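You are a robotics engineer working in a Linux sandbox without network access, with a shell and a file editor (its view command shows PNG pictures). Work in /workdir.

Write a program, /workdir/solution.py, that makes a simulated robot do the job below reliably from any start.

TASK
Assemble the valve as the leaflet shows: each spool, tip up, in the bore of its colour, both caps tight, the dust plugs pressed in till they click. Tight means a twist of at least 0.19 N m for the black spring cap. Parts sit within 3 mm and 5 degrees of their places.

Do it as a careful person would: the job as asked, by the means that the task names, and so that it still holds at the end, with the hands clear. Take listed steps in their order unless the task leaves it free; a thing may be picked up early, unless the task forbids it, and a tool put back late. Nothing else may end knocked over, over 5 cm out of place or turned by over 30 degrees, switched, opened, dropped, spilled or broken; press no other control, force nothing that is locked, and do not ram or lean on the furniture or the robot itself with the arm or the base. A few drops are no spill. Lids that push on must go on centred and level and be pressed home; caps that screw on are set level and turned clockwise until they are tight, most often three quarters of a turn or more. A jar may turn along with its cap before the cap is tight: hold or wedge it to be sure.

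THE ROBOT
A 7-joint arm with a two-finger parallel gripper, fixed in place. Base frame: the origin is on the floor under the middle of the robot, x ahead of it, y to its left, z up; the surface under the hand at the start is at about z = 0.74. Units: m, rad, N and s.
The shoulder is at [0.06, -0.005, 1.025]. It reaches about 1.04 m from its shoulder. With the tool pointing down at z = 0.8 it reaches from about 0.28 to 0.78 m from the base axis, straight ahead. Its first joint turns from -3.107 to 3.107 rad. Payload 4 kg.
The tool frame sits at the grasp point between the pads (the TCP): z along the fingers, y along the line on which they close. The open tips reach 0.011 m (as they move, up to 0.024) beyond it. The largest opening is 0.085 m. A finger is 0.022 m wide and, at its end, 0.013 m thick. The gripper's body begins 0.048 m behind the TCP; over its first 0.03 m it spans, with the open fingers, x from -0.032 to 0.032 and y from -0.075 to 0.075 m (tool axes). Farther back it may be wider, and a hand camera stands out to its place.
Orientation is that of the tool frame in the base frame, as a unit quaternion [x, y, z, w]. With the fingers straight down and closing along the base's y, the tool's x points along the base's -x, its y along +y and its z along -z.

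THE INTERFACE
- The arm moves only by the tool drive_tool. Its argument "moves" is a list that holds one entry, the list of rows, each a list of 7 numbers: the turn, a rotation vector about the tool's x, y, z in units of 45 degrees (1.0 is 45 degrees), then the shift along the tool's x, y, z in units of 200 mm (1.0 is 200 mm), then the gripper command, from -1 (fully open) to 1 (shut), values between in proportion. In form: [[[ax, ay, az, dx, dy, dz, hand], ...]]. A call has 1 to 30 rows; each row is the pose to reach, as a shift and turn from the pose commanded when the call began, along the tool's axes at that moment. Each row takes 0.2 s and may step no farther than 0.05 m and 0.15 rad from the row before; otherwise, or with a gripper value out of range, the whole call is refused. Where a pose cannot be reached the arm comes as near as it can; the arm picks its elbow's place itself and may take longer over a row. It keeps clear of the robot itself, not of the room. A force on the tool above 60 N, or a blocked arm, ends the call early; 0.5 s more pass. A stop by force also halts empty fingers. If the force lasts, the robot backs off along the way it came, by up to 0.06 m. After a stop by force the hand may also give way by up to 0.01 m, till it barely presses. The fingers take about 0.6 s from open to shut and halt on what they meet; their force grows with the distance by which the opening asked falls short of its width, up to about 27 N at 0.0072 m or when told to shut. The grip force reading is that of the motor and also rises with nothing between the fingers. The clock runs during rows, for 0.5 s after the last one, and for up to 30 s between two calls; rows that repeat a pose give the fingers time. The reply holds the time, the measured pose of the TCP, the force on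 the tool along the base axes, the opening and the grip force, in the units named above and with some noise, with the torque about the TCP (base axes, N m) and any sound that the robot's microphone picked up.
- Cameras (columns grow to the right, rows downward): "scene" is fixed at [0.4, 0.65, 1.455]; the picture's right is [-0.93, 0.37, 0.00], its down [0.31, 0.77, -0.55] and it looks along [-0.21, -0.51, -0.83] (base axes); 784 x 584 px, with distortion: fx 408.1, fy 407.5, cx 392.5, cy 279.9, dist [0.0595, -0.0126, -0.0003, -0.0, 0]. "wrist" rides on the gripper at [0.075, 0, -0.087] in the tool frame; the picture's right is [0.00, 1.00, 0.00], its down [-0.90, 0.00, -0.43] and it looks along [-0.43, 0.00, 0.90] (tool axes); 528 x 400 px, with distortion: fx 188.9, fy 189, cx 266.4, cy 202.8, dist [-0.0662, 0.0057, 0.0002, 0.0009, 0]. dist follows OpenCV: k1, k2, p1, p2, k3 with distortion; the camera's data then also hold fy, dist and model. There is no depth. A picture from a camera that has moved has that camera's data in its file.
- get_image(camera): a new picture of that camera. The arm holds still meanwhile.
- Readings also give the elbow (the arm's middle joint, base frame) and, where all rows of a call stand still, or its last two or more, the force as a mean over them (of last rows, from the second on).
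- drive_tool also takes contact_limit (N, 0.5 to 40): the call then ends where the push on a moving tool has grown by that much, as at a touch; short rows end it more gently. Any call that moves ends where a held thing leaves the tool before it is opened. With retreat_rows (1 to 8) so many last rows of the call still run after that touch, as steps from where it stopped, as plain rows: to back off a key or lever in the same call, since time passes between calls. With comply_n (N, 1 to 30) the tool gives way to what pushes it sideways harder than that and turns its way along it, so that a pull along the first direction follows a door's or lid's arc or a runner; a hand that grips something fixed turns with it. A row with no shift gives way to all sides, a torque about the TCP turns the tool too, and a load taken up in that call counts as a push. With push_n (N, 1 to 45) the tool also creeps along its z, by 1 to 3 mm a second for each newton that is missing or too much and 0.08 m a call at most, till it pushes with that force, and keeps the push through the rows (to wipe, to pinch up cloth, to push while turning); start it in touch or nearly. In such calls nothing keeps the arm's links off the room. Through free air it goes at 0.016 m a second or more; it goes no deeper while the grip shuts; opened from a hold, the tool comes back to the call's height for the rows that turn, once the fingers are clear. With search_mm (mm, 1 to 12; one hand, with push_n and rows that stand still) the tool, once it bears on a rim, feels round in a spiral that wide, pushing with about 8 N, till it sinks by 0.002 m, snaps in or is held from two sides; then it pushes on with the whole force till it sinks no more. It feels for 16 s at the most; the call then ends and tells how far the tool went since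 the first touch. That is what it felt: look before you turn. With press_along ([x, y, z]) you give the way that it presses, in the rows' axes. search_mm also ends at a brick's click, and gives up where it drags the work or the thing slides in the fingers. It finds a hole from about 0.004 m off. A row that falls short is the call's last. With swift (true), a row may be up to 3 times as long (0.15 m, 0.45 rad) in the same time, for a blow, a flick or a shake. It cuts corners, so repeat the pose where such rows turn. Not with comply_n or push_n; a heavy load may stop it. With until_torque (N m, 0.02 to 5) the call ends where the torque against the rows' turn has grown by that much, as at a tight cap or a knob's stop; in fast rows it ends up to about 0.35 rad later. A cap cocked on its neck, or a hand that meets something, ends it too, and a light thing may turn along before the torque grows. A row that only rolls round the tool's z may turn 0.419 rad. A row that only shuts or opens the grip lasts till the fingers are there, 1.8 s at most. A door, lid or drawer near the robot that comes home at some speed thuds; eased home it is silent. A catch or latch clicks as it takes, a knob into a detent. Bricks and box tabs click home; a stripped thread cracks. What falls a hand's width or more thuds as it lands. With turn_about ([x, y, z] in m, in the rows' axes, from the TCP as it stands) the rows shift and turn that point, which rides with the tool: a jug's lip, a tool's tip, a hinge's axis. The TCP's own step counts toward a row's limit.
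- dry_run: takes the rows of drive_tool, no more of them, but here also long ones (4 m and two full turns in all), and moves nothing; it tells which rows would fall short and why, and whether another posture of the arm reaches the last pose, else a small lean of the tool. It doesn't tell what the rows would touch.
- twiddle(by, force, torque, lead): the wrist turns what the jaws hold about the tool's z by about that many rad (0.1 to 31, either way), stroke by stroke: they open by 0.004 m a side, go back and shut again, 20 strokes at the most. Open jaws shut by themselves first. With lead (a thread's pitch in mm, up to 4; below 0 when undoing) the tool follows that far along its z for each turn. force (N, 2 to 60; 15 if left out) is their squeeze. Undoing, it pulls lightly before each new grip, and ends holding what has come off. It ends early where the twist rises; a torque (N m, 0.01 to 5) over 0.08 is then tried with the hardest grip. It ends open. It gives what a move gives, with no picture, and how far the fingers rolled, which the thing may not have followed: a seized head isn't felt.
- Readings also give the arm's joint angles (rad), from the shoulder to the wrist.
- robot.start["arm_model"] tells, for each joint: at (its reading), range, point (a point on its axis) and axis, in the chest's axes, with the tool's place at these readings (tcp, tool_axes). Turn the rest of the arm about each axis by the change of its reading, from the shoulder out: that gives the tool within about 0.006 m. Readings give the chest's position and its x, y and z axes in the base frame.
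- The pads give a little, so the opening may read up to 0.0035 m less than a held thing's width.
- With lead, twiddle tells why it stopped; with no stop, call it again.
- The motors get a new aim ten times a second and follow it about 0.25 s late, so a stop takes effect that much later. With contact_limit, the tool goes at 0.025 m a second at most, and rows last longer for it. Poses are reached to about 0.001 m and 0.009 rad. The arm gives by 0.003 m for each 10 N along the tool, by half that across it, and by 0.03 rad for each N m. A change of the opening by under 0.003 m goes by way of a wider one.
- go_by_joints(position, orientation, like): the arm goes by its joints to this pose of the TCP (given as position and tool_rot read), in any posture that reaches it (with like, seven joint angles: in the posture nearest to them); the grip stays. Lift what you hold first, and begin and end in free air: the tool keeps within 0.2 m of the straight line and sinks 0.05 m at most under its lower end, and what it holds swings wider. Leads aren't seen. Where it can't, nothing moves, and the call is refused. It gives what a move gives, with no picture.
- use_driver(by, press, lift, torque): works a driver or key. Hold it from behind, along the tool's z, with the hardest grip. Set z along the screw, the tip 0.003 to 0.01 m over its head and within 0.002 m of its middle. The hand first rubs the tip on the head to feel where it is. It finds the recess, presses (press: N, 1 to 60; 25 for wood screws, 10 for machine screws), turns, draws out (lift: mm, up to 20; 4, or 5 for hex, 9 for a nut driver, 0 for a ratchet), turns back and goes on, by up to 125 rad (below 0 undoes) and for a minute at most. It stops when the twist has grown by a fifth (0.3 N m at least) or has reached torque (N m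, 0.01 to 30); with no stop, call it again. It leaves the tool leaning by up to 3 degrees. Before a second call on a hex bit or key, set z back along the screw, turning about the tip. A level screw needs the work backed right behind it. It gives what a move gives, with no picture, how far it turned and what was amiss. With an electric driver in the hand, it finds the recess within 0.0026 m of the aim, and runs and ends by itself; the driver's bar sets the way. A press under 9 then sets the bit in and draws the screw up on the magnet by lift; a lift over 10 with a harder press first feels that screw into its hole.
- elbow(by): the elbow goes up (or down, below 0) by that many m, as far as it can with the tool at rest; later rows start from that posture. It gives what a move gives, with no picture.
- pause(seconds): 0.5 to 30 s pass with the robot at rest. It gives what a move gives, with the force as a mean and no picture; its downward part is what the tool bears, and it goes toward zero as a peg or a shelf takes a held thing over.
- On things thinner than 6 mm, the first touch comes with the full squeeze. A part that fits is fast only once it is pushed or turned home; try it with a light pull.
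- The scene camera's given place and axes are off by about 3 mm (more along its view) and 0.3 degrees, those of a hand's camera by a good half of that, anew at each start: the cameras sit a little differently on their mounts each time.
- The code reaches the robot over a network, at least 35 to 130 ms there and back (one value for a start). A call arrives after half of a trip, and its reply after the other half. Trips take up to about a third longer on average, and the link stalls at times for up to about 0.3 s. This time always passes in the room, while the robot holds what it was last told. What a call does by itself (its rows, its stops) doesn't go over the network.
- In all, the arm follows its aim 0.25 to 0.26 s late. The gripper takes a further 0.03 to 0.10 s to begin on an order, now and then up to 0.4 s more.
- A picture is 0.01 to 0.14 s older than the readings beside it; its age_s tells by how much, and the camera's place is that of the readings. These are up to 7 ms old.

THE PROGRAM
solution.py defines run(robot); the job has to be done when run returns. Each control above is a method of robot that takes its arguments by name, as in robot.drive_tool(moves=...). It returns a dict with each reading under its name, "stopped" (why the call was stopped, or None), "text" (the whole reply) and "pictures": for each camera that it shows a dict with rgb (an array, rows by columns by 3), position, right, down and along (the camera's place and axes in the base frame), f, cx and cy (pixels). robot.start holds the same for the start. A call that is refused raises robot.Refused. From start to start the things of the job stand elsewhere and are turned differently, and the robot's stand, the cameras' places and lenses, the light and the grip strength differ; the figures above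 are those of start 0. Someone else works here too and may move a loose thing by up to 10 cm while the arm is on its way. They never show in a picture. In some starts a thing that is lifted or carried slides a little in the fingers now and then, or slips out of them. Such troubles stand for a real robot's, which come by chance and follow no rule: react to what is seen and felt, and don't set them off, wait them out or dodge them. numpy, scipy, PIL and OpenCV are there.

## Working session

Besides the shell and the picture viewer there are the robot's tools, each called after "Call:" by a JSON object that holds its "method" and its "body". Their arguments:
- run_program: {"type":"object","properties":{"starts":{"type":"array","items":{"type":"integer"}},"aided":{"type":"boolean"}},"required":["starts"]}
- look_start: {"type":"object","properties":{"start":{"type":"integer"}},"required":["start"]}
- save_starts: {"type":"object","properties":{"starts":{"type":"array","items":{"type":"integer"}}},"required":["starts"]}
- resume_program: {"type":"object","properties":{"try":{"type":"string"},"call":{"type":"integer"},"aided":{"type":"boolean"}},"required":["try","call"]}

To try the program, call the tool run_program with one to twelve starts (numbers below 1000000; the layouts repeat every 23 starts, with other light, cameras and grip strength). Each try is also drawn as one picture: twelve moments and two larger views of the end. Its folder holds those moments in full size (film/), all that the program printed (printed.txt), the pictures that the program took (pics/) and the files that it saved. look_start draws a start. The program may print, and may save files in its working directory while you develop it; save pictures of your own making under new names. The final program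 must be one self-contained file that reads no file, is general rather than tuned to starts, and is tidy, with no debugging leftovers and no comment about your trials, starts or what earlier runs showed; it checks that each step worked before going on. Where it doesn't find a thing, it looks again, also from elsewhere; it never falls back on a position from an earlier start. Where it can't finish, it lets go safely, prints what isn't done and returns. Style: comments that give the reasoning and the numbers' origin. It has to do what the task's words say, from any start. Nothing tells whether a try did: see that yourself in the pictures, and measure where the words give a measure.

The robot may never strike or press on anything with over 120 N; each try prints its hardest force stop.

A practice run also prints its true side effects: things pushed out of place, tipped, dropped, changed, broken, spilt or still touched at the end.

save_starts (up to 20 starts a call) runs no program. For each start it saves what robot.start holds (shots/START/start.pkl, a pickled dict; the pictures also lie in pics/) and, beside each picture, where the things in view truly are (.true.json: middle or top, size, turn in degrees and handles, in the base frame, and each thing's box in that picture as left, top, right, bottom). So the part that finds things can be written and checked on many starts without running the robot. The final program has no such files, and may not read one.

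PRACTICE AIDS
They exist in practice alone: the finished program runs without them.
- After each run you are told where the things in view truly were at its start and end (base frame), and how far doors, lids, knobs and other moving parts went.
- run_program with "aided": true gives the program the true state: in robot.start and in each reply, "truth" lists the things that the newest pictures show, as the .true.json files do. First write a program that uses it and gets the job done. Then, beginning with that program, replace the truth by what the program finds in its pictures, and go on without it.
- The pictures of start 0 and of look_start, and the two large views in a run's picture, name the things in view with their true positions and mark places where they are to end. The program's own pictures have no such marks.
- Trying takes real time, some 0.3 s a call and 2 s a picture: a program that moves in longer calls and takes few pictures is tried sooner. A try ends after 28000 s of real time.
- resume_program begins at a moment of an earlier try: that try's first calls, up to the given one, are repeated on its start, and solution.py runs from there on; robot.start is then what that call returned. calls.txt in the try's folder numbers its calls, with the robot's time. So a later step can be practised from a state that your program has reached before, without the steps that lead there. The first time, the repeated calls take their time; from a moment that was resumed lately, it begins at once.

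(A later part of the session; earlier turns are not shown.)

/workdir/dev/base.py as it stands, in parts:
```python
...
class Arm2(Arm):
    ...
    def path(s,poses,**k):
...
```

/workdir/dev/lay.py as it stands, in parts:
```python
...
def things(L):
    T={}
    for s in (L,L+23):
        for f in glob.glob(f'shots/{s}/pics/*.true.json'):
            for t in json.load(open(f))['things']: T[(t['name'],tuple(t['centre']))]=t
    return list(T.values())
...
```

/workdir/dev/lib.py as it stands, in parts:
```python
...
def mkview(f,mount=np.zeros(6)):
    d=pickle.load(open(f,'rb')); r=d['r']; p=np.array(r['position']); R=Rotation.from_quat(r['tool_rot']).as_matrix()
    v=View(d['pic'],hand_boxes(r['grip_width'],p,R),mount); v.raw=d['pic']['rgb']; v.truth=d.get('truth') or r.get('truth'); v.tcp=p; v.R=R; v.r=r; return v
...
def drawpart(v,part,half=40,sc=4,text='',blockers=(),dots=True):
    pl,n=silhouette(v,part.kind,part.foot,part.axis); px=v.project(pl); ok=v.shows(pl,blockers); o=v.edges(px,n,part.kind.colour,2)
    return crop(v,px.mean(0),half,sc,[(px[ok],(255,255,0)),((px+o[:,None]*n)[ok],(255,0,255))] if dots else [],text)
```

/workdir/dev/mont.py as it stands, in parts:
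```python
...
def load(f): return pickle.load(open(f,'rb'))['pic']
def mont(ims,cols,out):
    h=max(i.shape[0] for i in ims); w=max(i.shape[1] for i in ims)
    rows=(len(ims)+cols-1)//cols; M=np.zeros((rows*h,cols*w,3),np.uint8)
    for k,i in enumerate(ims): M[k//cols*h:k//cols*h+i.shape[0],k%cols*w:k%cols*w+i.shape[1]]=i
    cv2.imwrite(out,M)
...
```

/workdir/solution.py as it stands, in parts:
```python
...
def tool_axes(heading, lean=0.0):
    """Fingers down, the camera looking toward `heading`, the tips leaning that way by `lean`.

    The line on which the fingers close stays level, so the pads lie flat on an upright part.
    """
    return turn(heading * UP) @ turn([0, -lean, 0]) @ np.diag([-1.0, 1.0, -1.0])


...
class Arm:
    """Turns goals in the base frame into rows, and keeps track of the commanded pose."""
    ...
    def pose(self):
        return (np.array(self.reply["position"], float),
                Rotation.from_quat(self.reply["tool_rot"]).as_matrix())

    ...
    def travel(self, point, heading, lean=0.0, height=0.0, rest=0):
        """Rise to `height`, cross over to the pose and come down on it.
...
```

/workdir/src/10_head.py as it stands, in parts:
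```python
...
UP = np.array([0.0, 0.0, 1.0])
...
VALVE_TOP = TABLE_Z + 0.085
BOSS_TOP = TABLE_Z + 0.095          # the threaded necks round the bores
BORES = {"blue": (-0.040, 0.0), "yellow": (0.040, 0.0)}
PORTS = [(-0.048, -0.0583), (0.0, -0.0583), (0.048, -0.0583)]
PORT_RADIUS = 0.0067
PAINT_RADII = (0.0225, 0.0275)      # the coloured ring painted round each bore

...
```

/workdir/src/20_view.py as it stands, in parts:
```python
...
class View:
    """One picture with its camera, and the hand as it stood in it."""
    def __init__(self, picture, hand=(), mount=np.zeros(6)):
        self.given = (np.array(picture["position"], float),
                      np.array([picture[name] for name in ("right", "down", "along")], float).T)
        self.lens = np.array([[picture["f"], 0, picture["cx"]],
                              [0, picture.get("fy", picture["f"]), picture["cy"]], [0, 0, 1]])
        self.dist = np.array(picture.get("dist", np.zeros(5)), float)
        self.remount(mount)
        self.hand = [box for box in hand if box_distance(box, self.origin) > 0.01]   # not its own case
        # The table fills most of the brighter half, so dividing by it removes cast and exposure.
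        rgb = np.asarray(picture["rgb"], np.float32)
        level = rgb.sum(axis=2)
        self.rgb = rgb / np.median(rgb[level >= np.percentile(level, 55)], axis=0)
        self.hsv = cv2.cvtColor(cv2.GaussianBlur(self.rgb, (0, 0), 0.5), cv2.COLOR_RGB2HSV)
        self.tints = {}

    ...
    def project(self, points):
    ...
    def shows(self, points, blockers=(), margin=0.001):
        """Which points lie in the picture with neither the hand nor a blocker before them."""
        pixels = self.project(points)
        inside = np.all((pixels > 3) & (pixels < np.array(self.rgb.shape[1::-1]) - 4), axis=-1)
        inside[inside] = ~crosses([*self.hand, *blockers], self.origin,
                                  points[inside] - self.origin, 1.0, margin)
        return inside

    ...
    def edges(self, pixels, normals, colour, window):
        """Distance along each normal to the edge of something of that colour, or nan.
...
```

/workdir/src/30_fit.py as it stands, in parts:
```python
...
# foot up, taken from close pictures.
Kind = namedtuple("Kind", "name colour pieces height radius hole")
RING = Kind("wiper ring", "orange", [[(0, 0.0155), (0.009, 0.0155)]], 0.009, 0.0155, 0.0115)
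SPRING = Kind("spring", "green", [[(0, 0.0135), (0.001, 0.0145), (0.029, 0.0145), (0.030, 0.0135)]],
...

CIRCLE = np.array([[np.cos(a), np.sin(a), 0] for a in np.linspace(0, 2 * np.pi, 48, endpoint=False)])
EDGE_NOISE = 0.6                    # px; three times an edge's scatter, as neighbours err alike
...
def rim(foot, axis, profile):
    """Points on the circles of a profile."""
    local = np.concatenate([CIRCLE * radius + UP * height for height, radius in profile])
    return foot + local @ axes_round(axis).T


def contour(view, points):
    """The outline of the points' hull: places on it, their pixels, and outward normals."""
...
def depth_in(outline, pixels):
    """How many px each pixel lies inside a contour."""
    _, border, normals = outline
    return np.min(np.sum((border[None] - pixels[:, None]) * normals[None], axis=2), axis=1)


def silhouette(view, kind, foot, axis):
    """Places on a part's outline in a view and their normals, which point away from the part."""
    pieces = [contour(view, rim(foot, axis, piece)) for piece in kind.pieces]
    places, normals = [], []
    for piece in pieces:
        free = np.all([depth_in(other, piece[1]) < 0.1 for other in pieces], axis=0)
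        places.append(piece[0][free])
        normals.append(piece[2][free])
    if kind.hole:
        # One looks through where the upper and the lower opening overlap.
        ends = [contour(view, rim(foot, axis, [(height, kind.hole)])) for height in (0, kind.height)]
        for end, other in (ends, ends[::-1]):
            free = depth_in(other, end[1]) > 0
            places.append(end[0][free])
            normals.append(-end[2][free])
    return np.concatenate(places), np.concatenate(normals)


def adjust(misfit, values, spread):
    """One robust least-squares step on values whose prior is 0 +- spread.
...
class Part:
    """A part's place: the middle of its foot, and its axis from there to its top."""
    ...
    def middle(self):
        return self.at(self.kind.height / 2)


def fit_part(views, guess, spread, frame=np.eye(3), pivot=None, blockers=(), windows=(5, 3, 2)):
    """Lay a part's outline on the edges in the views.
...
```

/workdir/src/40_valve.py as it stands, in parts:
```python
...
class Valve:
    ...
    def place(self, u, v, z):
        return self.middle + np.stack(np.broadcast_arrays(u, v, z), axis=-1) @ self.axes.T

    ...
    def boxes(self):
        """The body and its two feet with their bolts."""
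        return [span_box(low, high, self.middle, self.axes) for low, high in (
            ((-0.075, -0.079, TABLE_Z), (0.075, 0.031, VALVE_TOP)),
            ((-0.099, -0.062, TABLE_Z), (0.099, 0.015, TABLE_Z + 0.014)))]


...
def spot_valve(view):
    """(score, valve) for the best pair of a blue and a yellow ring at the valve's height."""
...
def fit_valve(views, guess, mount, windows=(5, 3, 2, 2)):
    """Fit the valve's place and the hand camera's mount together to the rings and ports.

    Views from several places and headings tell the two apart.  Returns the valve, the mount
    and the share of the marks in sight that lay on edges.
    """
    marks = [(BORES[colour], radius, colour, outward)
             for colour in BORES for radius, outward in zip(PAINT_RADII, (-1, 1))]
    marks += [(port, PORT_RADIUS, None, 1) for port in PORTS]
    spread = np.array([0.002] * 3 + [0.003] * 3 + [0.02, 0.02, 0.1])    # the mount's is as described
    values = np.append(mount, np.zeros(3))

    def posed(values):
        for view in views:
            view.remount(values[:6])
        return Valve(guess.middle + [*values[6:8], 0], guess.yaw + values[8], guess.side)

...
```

```bash
cd /workdir && cat > dev/t2.py <<'E'
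exec(open('dev/lib.py').read())
KN={'red':PLUG,'ora':RING,'gre':SPRING,'bla':CAP,'blu':SPOOLS['blue'],'yel':SPOOLS['yellow']}
for off in (0,-0.5):
  E={};M=[]
  for s in (18,11,10,14,6,16):
    V=[mkview(f) for f in sorted(glob.glob(f'runs/011_start{s}/00*.pkl'))]
    for v in V: v.lens[:2,2]+=off
    sc,g=spot_valve(V[1]); v,m,q=fit_valve(V[3:],g,np.zeros(6)); v,m,q=fit_valve(V,v,m); M.append(m*1e3)
    T={(t['name'],tuple(t['centre'])):t for w in V for t in w.truth}
    for t in T.values():
        k=KN.get(t['name'][:3])
        if k is None or t['tilt']>5: continue
        f=np.array([*t['centre'][:2],t['foot_top_z'][0]])
        p=fit_part(V,Part(k,f+[.002,-.002,0]),[.01,.01,.005,0,0,0],blockers=v.boxes())
        E.setdefault(t['name'][:3],[]).append([*(p.foot-f)*1e3,p.match,p.seen])
  print(off,np.mean(M,0),np.std(M,0))
  for k,e in E.items(): e=np.array(e); print(k,e.mean(0),e.std(0),e.min(0),e.max(0))
E
python3 dev/t2.py
```

```text
0 [ 0.78 -0.87 -0.67 -3.5   1.43 -0.49] [1.14 0.46 1.17 2.2  0.91 1.78]
blu [-0.05 -0.3  -1.23  0.9   2.67] [0.56 0.8  0.2  0.04 0.75] [-0.72 -1.27 -1.63  0.82  2.  ] [ 1.08  0.79 -1.03  0.97  4.  ]
ora [-0.02 -0.04 -0.23  0.8   4.21] [0.64 0.95 0.4  0.08 1.38] [-1.11 -1.24 -0.79  0.61  2.  ] [0.87 1.45 0.57 0.95 6.47]
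gre [ 0.15 -0.07 -0.52  0.91  5.03] [0.5  0.67 0.41 0.04 1.25] [-0.44 -1.08 -1.45  0.84  2.69] [1.08 1.07 0.07 0.97 6.71]
yel [ 0.07 -0.3  -1.53  0.91  2.24] [0.69 0.74 0.33 0.03 0.27] [-1.2  -1.05 -2.09  0.84  2.  ] [ 0.86  0.8  -1.19  0.93  2.74]
bla [-0.02 -0.01 -1.22  0.89  4.32] [0.66 0.58 0.4  0.07 1.01] [-1.16 -0.9  -1.94  0.7   2.18] [ 1.17  0.66 -0.58  0.95  5.93]
red [ 0.15 -0.13  0.28  0.98  4.84] [0.67 0.75 0.38 0.02 1.25] [-1.2  -0.99 -0.56  0.9   1.64] [1.17 1.01 0.93 1.   6.79]
-0.5 [ 0.55 -0.98 -0.53 -1.54  0.26 -0.81] [1.14 0.46 1.18 2.18 0.92 1.76]
blu [-0.09 -0.35 -1.11  0.89  2.67] [0.55 0.79 0.15 0.05 0.75] [-0.69 -1.34 -1.3   0.81  2.  ] [ 1.03  0.68 -0.9   0.95  4.  ]
ora [-0.   -0.19 -0.    0.8   4.22] [0.59 0.93 0.38 0.09 1.39] [-1.02 -1.25 -0.61  0.61  2.  ] [0.79 1.43 0.67 0.95 6.45]
gre [ 0.1  -0.19 -0.46  0.92  5.04] [0.44 0.71 0.42 0.04 1.25] [-0.48 -1.14 -1.41  0.85  2.69] [0.84 1.03 0.19 0.96 6.71]
yel [ 0.05 -0.38 -1.33  0.93  2.24] [0.67 0.73 0.27 0.02 0.27] [-1.2  -1.1  -1.79  0.9   2.  ] [ 0.81  0.76 -1.    0.95  2.74]
bla [-0.04 -0.13 -1.31  0.89  4.31] [0.65 0.6  0.28 0.07 1.02] [-1.23 -1.01 -1.81  0.7   2.18] [ 0.99  0.62 -0.78  0.96  5.95]
red [ 0.15 -0.26  0.19  0.98  4.85] [0.66 0.71 0.33 0.02 1.25] [-1.13 -1.12 -0.61  0.91  1.64] [1.28 0.87 0.71 1.   6.79]
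```

```bash
cd /workdir && cat > dev/t2.py <<'E'
exec(open('dev/lib.py').read())
KN={'red':PLUG,'ora':RING,'gre':SPRING,'bla':CAP,'blu':SPOOLS['blue'],'yel':SPOOLS['yellow']}
ims=[]
for s in (18,11,10,14):
    V=[mkview(f) for f in sorted(glob.glob(f'runs/011_start{s}/00*.pkl'))]
    for v in V: v.lens[:2,2]-=0.5
    sc,g=spot_valve(V[1]); v,m,q=fit_valve(V[3:],g,np.zeros(6)); v,m,q=fit_valve(V,v,m); print(s,v.middle*1e3)
    T={(t['name'],tuple(t['centre'])):t for w in V for t in w.truth}
    for t in T.values():
        k=KN.get(t['name'][:3])
        if k is None or t['tilt']>5: continue
        f=np.array([*t['centre'][:2],t['foot_top_z'][0]])
        p=fit_part(V,Part(k,f+[.002,-.002,0]),[.01,.01,.005,0,0,0],blockers=v.boxes())
        print('  ',t['name'][:6],f*1e3,(p.foot-f)*1e3,'%.2f'%p.match)
        if s==10:
            w=min([w for w in V if w.shows(p.middle[None],v.boxes())[0]],key=lambda w:np.linalg.norm(w.origin-p.middle)); ims.append(drawpart(w,p,32,6,blockers=v.boxes()))
mont(ims,4,'view/a.png')
E
python3 dev/t2.py
```

```text
18 [649.6  119.39   0.  ]
   blue-t [631. 304. 753.] [-0.02 -0.87 -1.04] 0.81
   orange [754. 349. 740.] [ 0.79 -1.24 -0.54] 0.86
   green  [464. 373. 740.] [ 0.19 -1.14  0.19] 0.90
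   yellow [650. 371. 753.] [ 0.81 -1.1  -1.52] 0.93
   orange [505.  75. 740.] [ 0.64 -0.54  0.62] 0.67
   green  [475. 450. 740.] [ 0.84 -1.08 -0.2 ] 0.92
   black  [716. 135. 740.] [ 0.65 -0.72 -1.31] 0.70
   black  [580. -61. 740.] [ 0.02  0.1  -0.93] 0.84
   red du [ 614. -115.  740.] [ 0.78 -0.06  0.71] 0.97
   red du [431.  52. 740.] [ 1.28 -0.82  0.59] 0.98
   red du [491.  79. 749.] [ 0.37 -0.35  0.03] 0.91
11 [ 648.47 -179.42    0.  ]
   blue-t [664.  -2. 753.] [-0.52  0.56 -1.2 ] 0.95
   orange [ 537. -144.  740.] [-0.49  1.43 -0.61] 0.78
   green  [479. -73. 740.] [-0.24  0.55 -0.23] 0.85
   yellow [673.  67. 753.] [-0.16  0.76 -1.79] 0.93
   orange [ 433. -217.  740.] [-1.02  0.95  0.17] 0.83
   green  [ 523. -276.  740.] [-0.48  0.65 -0.74] 0.95
   black  [766. -86. 740.] [-1.15  0.62 -1.67] 0.90
   black  [ 803. -207.  740.] [-1.23  0.6  -1.49] 0.92
   red du [ 727. -459.  740.] [-0.7   0.82  0.34] 0.97
   red du [ 637. -334.  740.] [-0.96  0.87  0.29] 0.98
10 [515.59 260.19   0.  ]
   blue-t [441. 422. 753.] [-0.22 -1.34 -1.24] 0.90
   orange [359. 367. 740.] [-0.08 -1.25 -0.1 ] 0.88
   green  [492.  97. 740.] [-0.1  -0.49 -0.46] 0.91
   yellow [402. 480. 753.] [ 0.14 -1.07 -1.14] 0.95
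   orange [298. 344. 740.] [ 0.02 -1.24  0.05] 0.84
   green  [606. 281. 740.] [-0.31 -1.11 -0.49] 0.95
   black  [451. 182. 740.] [ 0.38 -0.94 -1.33] 0.92
   black  [668.  17. 740.] [ 0.31 -0.44 -0.78] 0.96
   red du [ 665. -156.  740.] [ 0.   -0.26  0.54] 1.00
   red du [487.   6. 740.] [ 0.17 -0.91  0.59] 0.99
   red du [685. 217. 740.] [ 0.57 -0.76  0.37] 0.99
14 [409.56 437.34   0.  ]
   blue-t [195. 542. 753.] [-0.1  -1.07 -0.98] 0.87
   orange [262. 782. 740.] [ 0.64 -0.46  0.2 ] 0.83
   green  [300. 638. 740.] [ 0.45 -0.18 -0.68] 0.89
   yellow [126. 553. 753.] [-0.08 -0.35 -1.38] 0.93
   orange [320. 347. 740.] [-0.23 -0.23 -0.28] 0.79
   green  [536. 357. 740.] [ 0.17  0.14 -1.41] 0.96
   black  [543. 209. 740.] [-0.12 -0.24 -1.48] 0.96
   black  [397. 148. 740.] [ 0.46  0.21 -1.21] 0.91
   red du [289. 267. 740.] [ 0.69 -0.6   0.17] 0.98
   red du [491. 431. 740.] [ 0.65 -0.83  0.18] 0.96
   red du [253. 310. 740.] [ 0.54 -0.43 -0.04] 0.98
```

View /workdir/view/a.png

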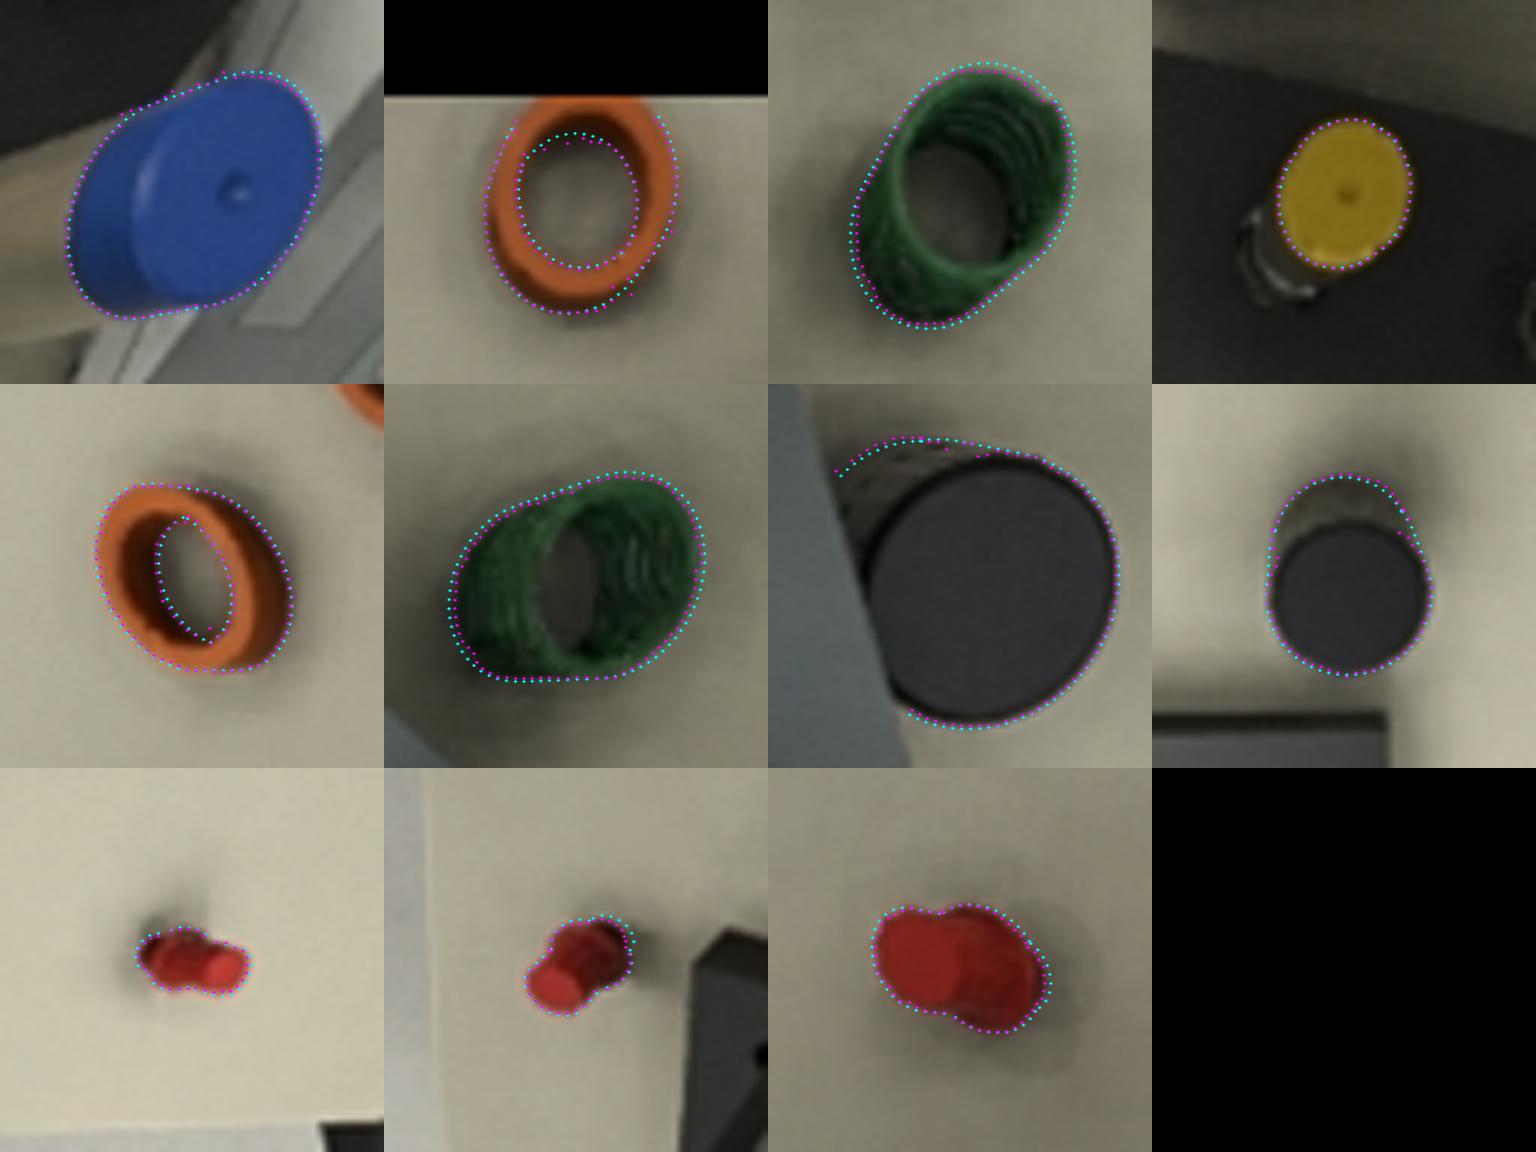

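```bash
cd /workdir && python3 - <<'E'
s=open('src/20_view.py').read()
s=s.replace("""        self.dist = np""","""        self.lens[:2, 2] -= 0.5     # the camera's data count from a pixel's corner, arrays from its middle
        self.dist = np""")
open('src/20_view.py','w').write(s)
E
cat > dev/t3.py <<'E'
exec(open('dev/lib.py').read())
SETS=[]
for s in (18,11,10,14,6,16):
    V=[mkview(f) for f in sorted(glob.glob(f'runs/011_start{s}/00*.pkl'))]
    sc,g=spot_valve(V[1]); v,m,q=fit_valve(V[3:],g,np.zeros(6)); v,m,q=fit_valve(V,v,m)
    SETS.append((V,v,list({(t['name'],tuple(t['centre'])):t for w in V for t in w.truth}.values())))
def mk(name,d):
    d=d*1e-3
    if name=='ora': return RING._replace(pieces=[[(0,d[0]),(d[1],d[0])]],hole=d[2],height=d[1])
    if name=='gre': return SPRING._replace(pieces=[[(d[2],d[0]-.001),(d[2]+.001,d[0]),(d[1]-.001,d[0]),(d[1],d[0]-.001)]])
    if name=='bla': return CAP._replace(pieces=[[(0,d[0]),(.02,d[0])],[(d[4],d[1]),(d[2]-.002,d[1]),(d[2],d[3])]])
    if name=='red': return PLUG._replace(pieces=[[(0,d[0]),(.008,d[0])],[(d[4],d[1]),(d[5],d[1])],[(.01,d[2]),(d[3],d[2])]])
    return SPOOLS['blue' if name=='blu' else 'yellow']._replace(pieces=[[(d[1],d[0]),(d[2],d[0])]])
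for name,d in (('ora',[15.5,9,11.5]),('gre',[14.5,30,0]),('bla',[21,22,55,20,15]),('red',[6.5,10.5,8,25,8,10]),('blu',[11,92,100]),('yel',[11,92,100])):
    d=np.array(d,float); sw=0
    for it in range(3):
        k=mk(name,d); obs=[]
        for V,v,T in SETS:
            for t in T:
                if t['name'][:3]!=name or t['tilt']>5: continue
                p=fit_part(V,Part(k,[*t['centre'][:2],t['foot_top_z'][0]]),[.01,.01,0,0,0,0],blockers=v.boxes(),windows=(3,2))
                for w in V:
                    if not w.shows(p.middle[None],v.boxes())[0]: continue
                    pl,n=silhouette(w,k,p.foot,UP); px=w.project(pl); o=w.edges(px,n,k.colour,2); ok=w.shows(pl,v.boxes())&np.isfinite(o)
                    if ok.sum()>10: obs.append((w,p,(px+o[:,None]*n)[ok]))
        def mis(x):
            k=mk(name,d+x[:-1]*1e3); R=[]
            for w,p,e in obs:
                D=np.max([depth_in(contour(w,rim(p.foot,UP,pc)),e) for pc in k.pieces],0)
                if k.hole: D=np.minimum(D,-np.min([depth_in(contour(w,rim(p.foot,UP,[(h,k.hole)])),e) for h in (0,k.height)],0))
                R.append(D+x[-1])
            return np.concatenate(R)
        x=adjust(mis,np.zeros(len(d)+1),np.r_[np.full(len(d),.002),.3]); r=mis(x); d=d+x[:-1]*1e3
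    print(name,d,'swell %.2f'%x[-1],'med %.2f'%np.median(abs(r)),len(r))
E
time python3 dev/t3.py
```

```text
ora [15.58  8.22 11.21] swell -0.09 med 0.26 3161
gre [14.19 28.84  0.67] swell -0.18 med 0.19 3044
bla [21.69 21.65 53.63 20.28 12.32] swell -0.12 med 0.16 4287
red [ 5.78 10.55  8.04 24.39  8.29 10.54] swell -0.23 med 0.17 2941
blu [10.89 91.3  99.21] swell -0.01 med 0.22 754
yel [11.05 90.47 99.01] swell -0.14 med 0.22 588
real	0m39.534s
user	0m38.999s
sys	0m0.780s
```

```bash
cd /workdir && cat > dev/t4.py <<'E'
exec(open('dev/lib.py').read())
SETS=[]
for s in (18,11,10,14,6,16):
    V=[mkview(f) for f in sorted(glob.glob(f'runs/011_start{s}/00*.pkl'))]
    sc,g=spot_valve(V[1]); v,m,q=fit_valve(V[3:],g,np.zeros(6)); v,m,q=fit_valve(V,v,m)
    SETS.append((V,v,list({(t['name'],tuple(t['centre'])):t for w in V for t in w.truth}.values())))
print({t['name']:(t['centre'][2],t['size']) for t in SETS[0][2]})
# circles on the valve: free u,v,z,r
marks=[(BORES[c],r,c,o,VALVE_TOP) for c in BORES for r,o in zip(PAINT_RADII,(-1,1))]+[(p,PORT_RADIUS,None,1,VALVE_TOP) for p in PORTS]+[(BORES[c],.0112,None,1,BOSS_TOP) for c in BORES]+[(BORES[c],.0165,None,1,BOSS_TOP) for c in BORES]
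for c,r,col,o,z in marks:
    res=[]
    for V,v,T in SETS:
        x=np.zeros(4)
        for it in range(3):
            obs=[]
            for w in V:
                pl,px,n=contour(w,rim(v.place(c[0]+x[0],c[1]+x[1],z+x[2]),UP,[(0,r+x[3])])); e=w.edges(px,o*n,col,2); ok=w.shows(pl)&np.isfinite(e)
                obs.append((w,(px+o*e[:,None]*n)[ok]))
            def mis(x): return np.concatenate([depth_in(contour(w,rim(v.place(c[0]+x[0],c[1]+x[1],z+x[2]),UP,[(0,r+x[3])])),e) for w,e in obs])
            x=adjust(mis,x,np.full(4,.003))
        res.append(x*1e3)
    print(c,r,col,np.mean(res,0),np.std(res,0))
def mk(name,d):
    d=d*1e-3
    if name=='ora': return RING._replace(pieces=[[(0,d[0]),(d[1],d[0])]],hole=d[2],height=d[1])
    if name=='red': return PLUG._replace(pieces=[[(0,d[0]),(.008,d[0])],[(d[4],d[1]),(d[5],d[1])],[(.01,d[2]),(d[3],d[2])]])
    if name=='bla': return CAP._replace(pieces=[[(0,d[0]),(d[1]-d[2],d[0]),(d[1],d[0]-d[2])]])
for name,d in (('ora',[15.5,9,11.5,0]),('bla',[21.7,55,1.5,0]),('red',[6,10.5,8,25,8,10,0])):
    d=np.array(d,float); sw=0
    for it in range(3):
        k=mk(name,d); obs=[]
        for V,v,T in SETS:
            for t in T:
                if t['name'][:3]!=name or t['tilt']>5: continue
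                p=fit_part(V,Part(k,[*t['centre'][:2],t['foot_top_z'][0]+d[-1]*1e-3]),[.01,.01,0,0,0,0],blockers=v.boxes(),windows=(3,2))
                for w in V:
                    if not w.shows(p.middle[None],v.boxes())[0]: continue
                    pl,n=silhouette(w,k,p.foot,UP); px=w.project(pl); o=w.edges(px,n,k.colour,2); ok=w.shows(pl,v.boxes())&np.isfinite(o)
                    if ok.sum()>10: obs.append((w,p,(px+o[:,None]*n)[ok]))
        def mis(x):
            k=mk(name,d+x[:-1]*1e3); R=[]
            for w,p,e in obs:
                f=p.foot+x[-2]*UP
                D=np.max([depth_in(contour(w,rim(f,UP,pc)),e) for pc in k.pieces],0)
                if k.hole: D=np.minimum(D,-np.min([depth_in(contour(w,rim(f,UP,[(h,k.hole)])),e) for h in (0,k.height)],0))
                R.append(D+x[-1])
            return np.concatenate(R)
        x=adjust(mis,np.zeros(len(d)+1),np.r_[np.full(len(d),.002),.3]); r=mis(x); d=d+x[:-1]*1e3
    print(name,d,'swell %.2f'%x[-1],'med %.2f'%np.median(abs(r)),len(r))
E
time python3 dev/t4.py
```

```text
{'blue-tipped spool': (0.803, [0.022, 0.022, 0.1]), 'orange wiper ring': (0.744, [0.031, 0.031, 0.009]), 'green spring': (0.755, [0.029, 0.029, 0.03]), 'yellow-tipped spool': (0.803, [0.022, 0.022, 0.1]), 'black spring cap': (0.767, [0.044, 0.044, 0.055]), 'red dust plug': (0.761, [0.021, 0.021, 0.025]), 'dust plug rack': (0.749, [0.15, 0.05, 0.018]), 'graded spool pallet': (0.757, [0.15, 0.07, 0.035]), 'leaflet': (0.873, [0.42, 0.193, 0.265])}
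(-0.04, 0.0) 0.0225 blue [-0.07 -0.17  0.1  -0.15] [0.03 0.03 0.04 0.05]
(-0.04, 0.0) 0.0275 blue [ 0.01 -0.02  0.1  -0.03] [0.01 0.01 0.04 0.02]
(0.04, 0.0) 0.0225 yellow [ 0.02 -0.05  0.07 -0.12] [0.03 0.02 0.08 0.04]
(0.04, 0.0) 0.0275 yellow [ 0.01 -0.03  0.04  0.11] [0.02 0.01 0.05 0.02]
(-0.048, -0.0583) 0.0067 None [-0.15  0.04 -0.54 -0.07] [0.04 0.02 0.06 0.04]
(0.0, -0.0583) 0.0067 None [-0.03  0.1  -0.29 -0.04] [0.01 0.04 0.07 0.04]
(0.048, -0.0583) 0.0067 None [-0.09  0.12 -0.26 -0.14] [0.03 0.07 0.1  0.03]
(-0.04, 0.0) 0.0112 None [ 0.04 -0.4  -0.83  0.32] [0.08 0.03 0.08 0.06]
(0.04, 0.0) 0.0112 None [ 0.   -0.16 -1.56  0.12] [0.04 0.04 0.02 0.05]
(-0.04, 0.0) 0.0165 None [ 0.03  0.01 -0.24 -0.56] [0.02 0.02 0.08 0.03]
(0.04, 0.0) 0.0165 None [ 0.11  0.06 -1.1  -0.16] [0.13 0.1  0.94 0.39]
ora [15.62  7.18 11.09  0.94] swell 0.02 med 0.24 3162
bla [21.61 54.85  2.92 -0.14] swell -0.07 med 0.16 3848
red [ 5.9  10.46  7.93 23.83  7.89  9.9   0.62] swell -0.14 med 0.17 2911
real	0m42.064s
user	0m41.406s
sys	0m0.880s
```

```bash
cd /workdir && python3 - <<'E'
import re
s=open('src/30_fit.py').read()
a=s.index('RING = Kind'); b=s.index('CIRCLE =')
s=s[:a]+'''RING = Kind("wiper ring", "orange", 0.009, 0.0155, 0.0112,
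            [[(0.0003, 0.0148), (0.001, 0.0156), (0.008, 0.0156), (0.0087, 0.0148)]])
SPRING = Kind("spring", "green", 0.030, 0.0145, 0,
              [[(0.0008, 0.0133), (0.0018, 0.0143), (0.0282, 0.0143), (0.0292, 0.0133)]])
CAP = Kind("spring cap", "black", 0.055, 0.022, 0, [[(0, 0.0217), (0.0525, 0.0217), (0.055, 0.0192)]])
PLUG = Kind("dust plug", "red", 0.025, 0.0105, 0,
            [[(0.0007, 0.006), (0.0085, 0.006)], [(0.0085, 0.0105), (0.0107, 0.0105)],
             [(0.0107, 0.008), (0.0247, 0.008)]])
SPOOLS = {colour: Kind(f"{colour} spool", colour, 0.100, 0.011, 0, [[(0.0912, 0.011), (0.0995, 0.011)]])
          for colour in BORES}

'''+s[b:]
s=s.replace('"name colour pieces height radius hole"','"name colour height radius hole pieces"')
s=s.replace("for height in (0, kind.height)]","for height in (0.001, kind.height - 0.001)]")
open('src/30_fit.py','w').write(s)
s=open('src/10_head.py').read()
s=s.replace("-0.0583","-0.0582").replace("PORT_RADIUS = 0.0067","PORT_RADIUS = 0.0066").replace("PAINT_RADII = (0.0225, 0.0275)      # the coloured ring painted round each bore","PAINT_RADII = (0.0224, 0.0275)      # the coloured ring painted round each bore\nPAINT_TOP = VALVE_TOP + 0.00045")
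open('src/10_head.py','w').write(s)
s=open('src/40_valve.py').read()
s=s.replace("marks = [(BORES[colour], radius, colour, outward)","marks = [((*BORES[colour], PAINT_TOP), radius, colour, outward)")
s=s.replace("marks += [(port, PORT_RADIUS","marks += [((*port, VALVE_TOP), PORT_RADIUS")
s=s.replace("""contour(
                    view, rim(valve.place(*centre, VALVE_TOP), UP, [(0, radius)]))""","contour(view, rim(valve.place(*centre), UP, [(0, radius)]))")
open('src/40_valve.py','w').write(s)
E
python3 - <<'E'
import sys; sys.path.insert(0,'/workdir/dev')
import os; os.chdir('/workdir')
from lay import *
np.set_printoptions(suppress=True,precision=3)
for L in range(23):
    _,b,y=V[L]; m=(b+y)/2; a=np.round(np.arctan2(*(y-b)[::-1])/(np.pi/4))*np.pi/4; u=np.array([np.cos(a),np.sin(a)]); v=np.array([-u[1],u[0]]); T=things(L)
    lf=[t for t in T if t['name']=='leaflet']
    if not lf: print(L,'none'); continue
    lf=lf[0]; c=np.array(lf['centre'][:2]); ya=np.radians(lf['yaw']); d=(np.degrees(ya-a)+45)%90-45; U=np.array([np.cos(a+np.radians(d)),np.sin(a+np.radians(d))]); W=np.array([-U[1],U[0]])
    o=[]
    for t in T:
        if t['name'].split()[0] in('red','orange','green','black'):
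            q=np.array(t['centre'][:2])-c; gap=-(q@W)-.0965
            if gap<.09: o.append(f"{t['name'][:3]} gap{gap:.3f} u{q@U:.2f}")
    print(L,np.array([(c-m)@u,(c-m)@v]),round(d),lf['size'],o)
E
python3 dev/mont.py view/a.png 3 1 - runs/011_start{11,14,6}/00[025]*.pkl
```

```text
0 none
1 none
2 none
3 none
4 none
5 none
6 none
7 none
8 none
9 none
10 none
11 none
12 none
13 none
14 none
15 none
16 none
17 none
18 none
19 none
20 none
21 none
22 none
```

View /workdir/view/a.png

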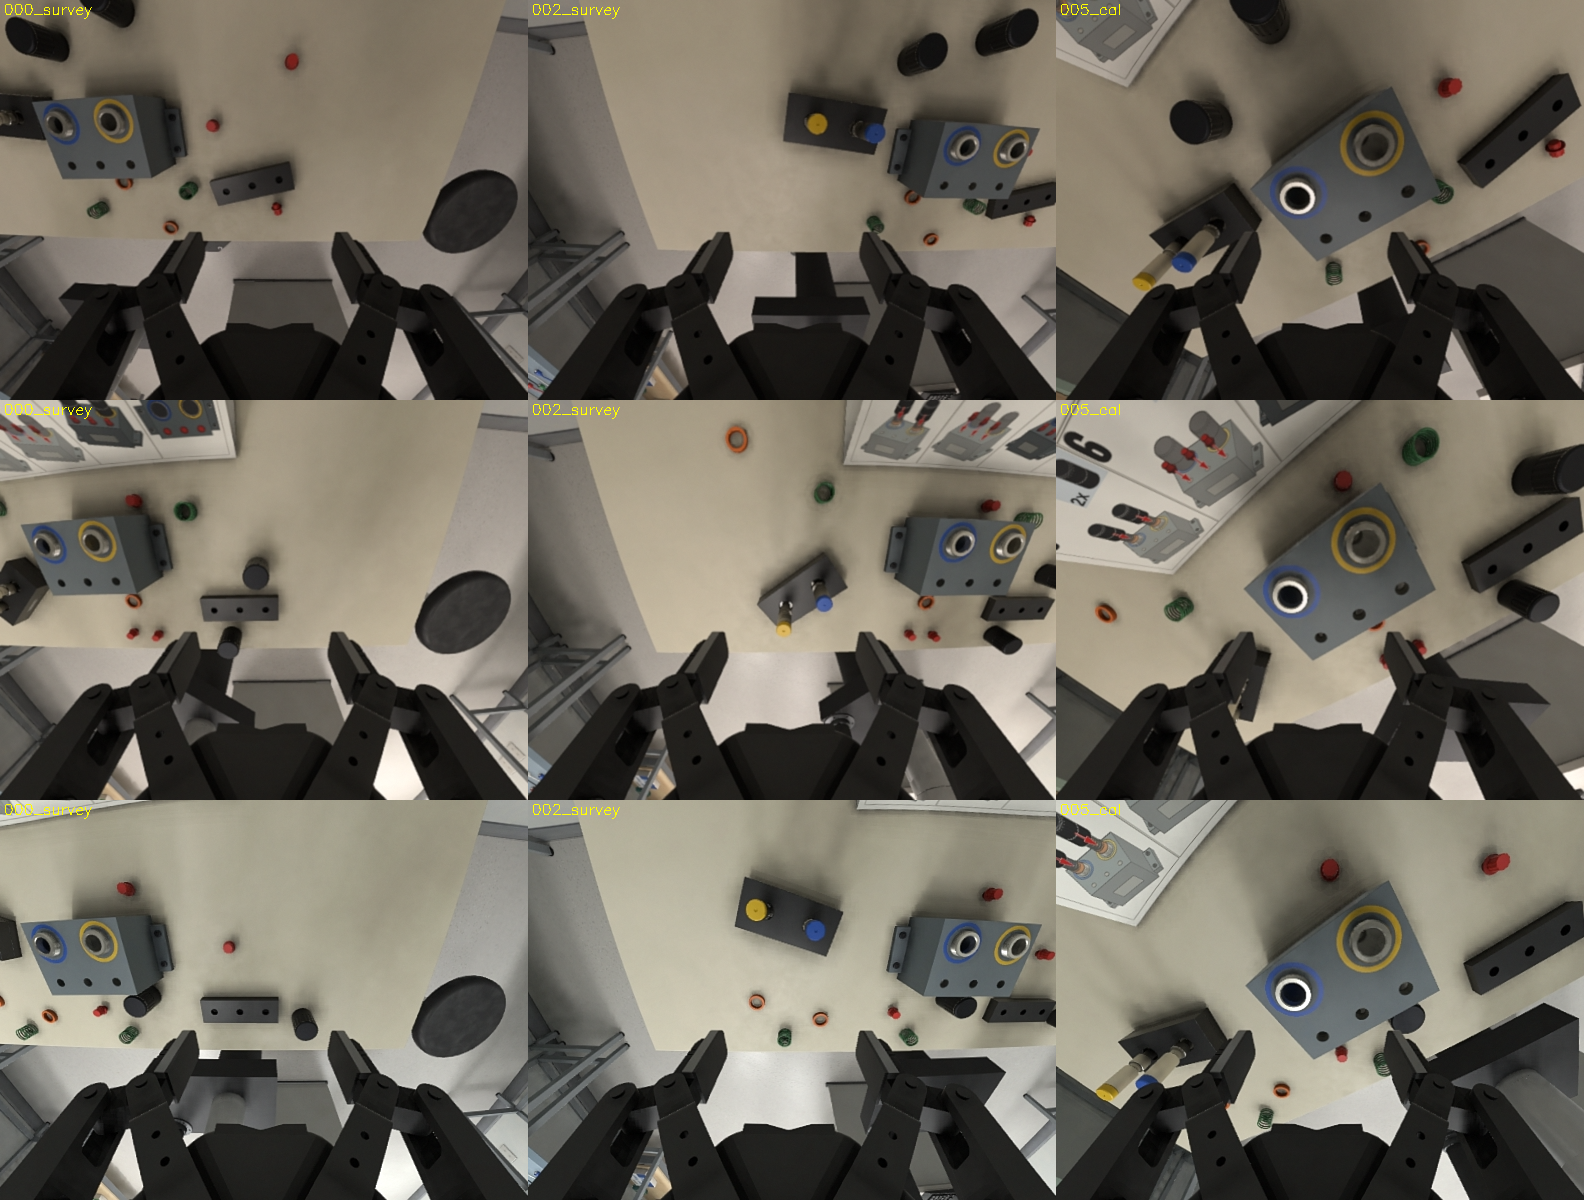

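```bash
cd /workdir && python3 - <<'E'
import pickle
d=pickle.load(open('runs/007_start0/010_over.pkl','rb')); print({k:v for k,v in d['r'].items() if k not in('truth',)}); print({k:v for k,v in d['pic'].items() if k!='rgb'})
d=pickle.load(open('runs/011_start18/start.pkl','rb')); print(d.keys()); print(d['arm_model'])
E
cat > dev/e9.py <<'E'
import pickle
def run(robot):
    a=Arm(robot); n=[0]
    _,v=max((spot_valve(View(p)) for p in robot.start['pictures'].values()),key=lambda t:t[0])
    def pic(tag):
        r=robot.get_image(camera='wrist'); pickle.dump({'pic':r['pictures']['wrist'],'r':a.reply,'truth':r['truth']},open(f'{n[0]:03d}_{tag}.pkl','wb')); n[0]+=1
    def cam(u,w,z,h,lean=0):
        R=tool_axes(v.yaw+np.radians(h),lean); p=v.place(u,w,z)-R@[0.075,0,-0.087]; ok=a.travel(p,v.yaw+np.radians(h),lean,rest=3)
        if not ok or np.linalg.norm(a.pose()[0]-a.aim)>0.004: print('ERR',n[0],ok,a.pose()[0]-a.aim,a.reply['stopped'])
    cam(0.25,0.02,1.11,-90,-0.05)
    a.reply=robot.elbow(by=0.2)
    pic('survey')
    cam(0,-0.11,1.08,-90,-0.25); pic('survey')
    cam(-0.25,0.02,1.11,-90,-0.05); pic('survey')
    for u,w,z,h in ((-0.07,-0.05,0.99,15),(-0.02,0.0,0.97,-55),(0.02,0.07,0.99,-125),(0.06,-0.05,0.98,-195)):
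        cam(u,w,z,h); pic('cal')
E
cat src/*.py dev/e9.py > solution.py
```

```text
{'stopped': None, 'text': 'taken', 'taken': ''}
{'position': array([0.4713, 0.4826, 0.9801]), 'right': array([ 0.7096, -0.7046,  0.0029]), 'down': array([-0.6374, -0.6401,  0.4289]), 'along': array([-0.3004, -0.3062, -0.9034]), 'f': 188.9, 'cx': 266.4, 'cy': 202.8, 'fy': 189.0, 'dist': array([-0.0662,  0.0057,  0.0002,  0.0009,  0.    ]), 'model': 'radial', 'age_s': 0.053}
dict_keys(['stopped', 'text', 'clock', 'position', 'tool_rot', 'wrist_force', 'torque', 'grip_width', 'grip_force', 'joint angles', 'elbow', 'chest position', 'chest axes', 'truth', 'pictures', 'arm_model'])
{'at': [0.09198, 0.2632, 0.71838, 1.53781, -0.17453, 1.40586, -2.5035], 'range': [[-3.05433, 3.05433], [-2.19911, 2.19911], [-3.05433, 3.05433], [0.03491, 2.53073], [-3.05433, 3.05433], [-2.04204, 2.04204], [-3.05433, 3.05433]], 'point': [[0.06, 0.0, -0.1284], [0.0605, -0.0053, 0.0], [0.1156, -0.0067, 0.2031], [0.1737, 0.0035, 0.4052], [0.3424, -0.1138, 0.3699], [0.4265, -0.1759, 0.3525], [0.4266, -0.1758, 0.1851]], 'axis': [[0.0, 0.0, 1.0], [-0.0919, 0.9958, 0.0], [-0.2591, -0.0239, -0.9656], [0.5637, 0.808, -0.1713], [-0.7924, 0.5875, 0.164], [0.5956, 0.8033, 0.0], [-0.0002, 0.0001, 1.0]], 'slides': [False, False, False, False, False, False, False], 'tcp': [0.4266, -0.1758, 0.043], 'tool_axes': [[-1.0, 0.0, -0.0002], [0.0, 1.0, -0.0001], [0.0002, -0.0001, -1.0]]}
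```

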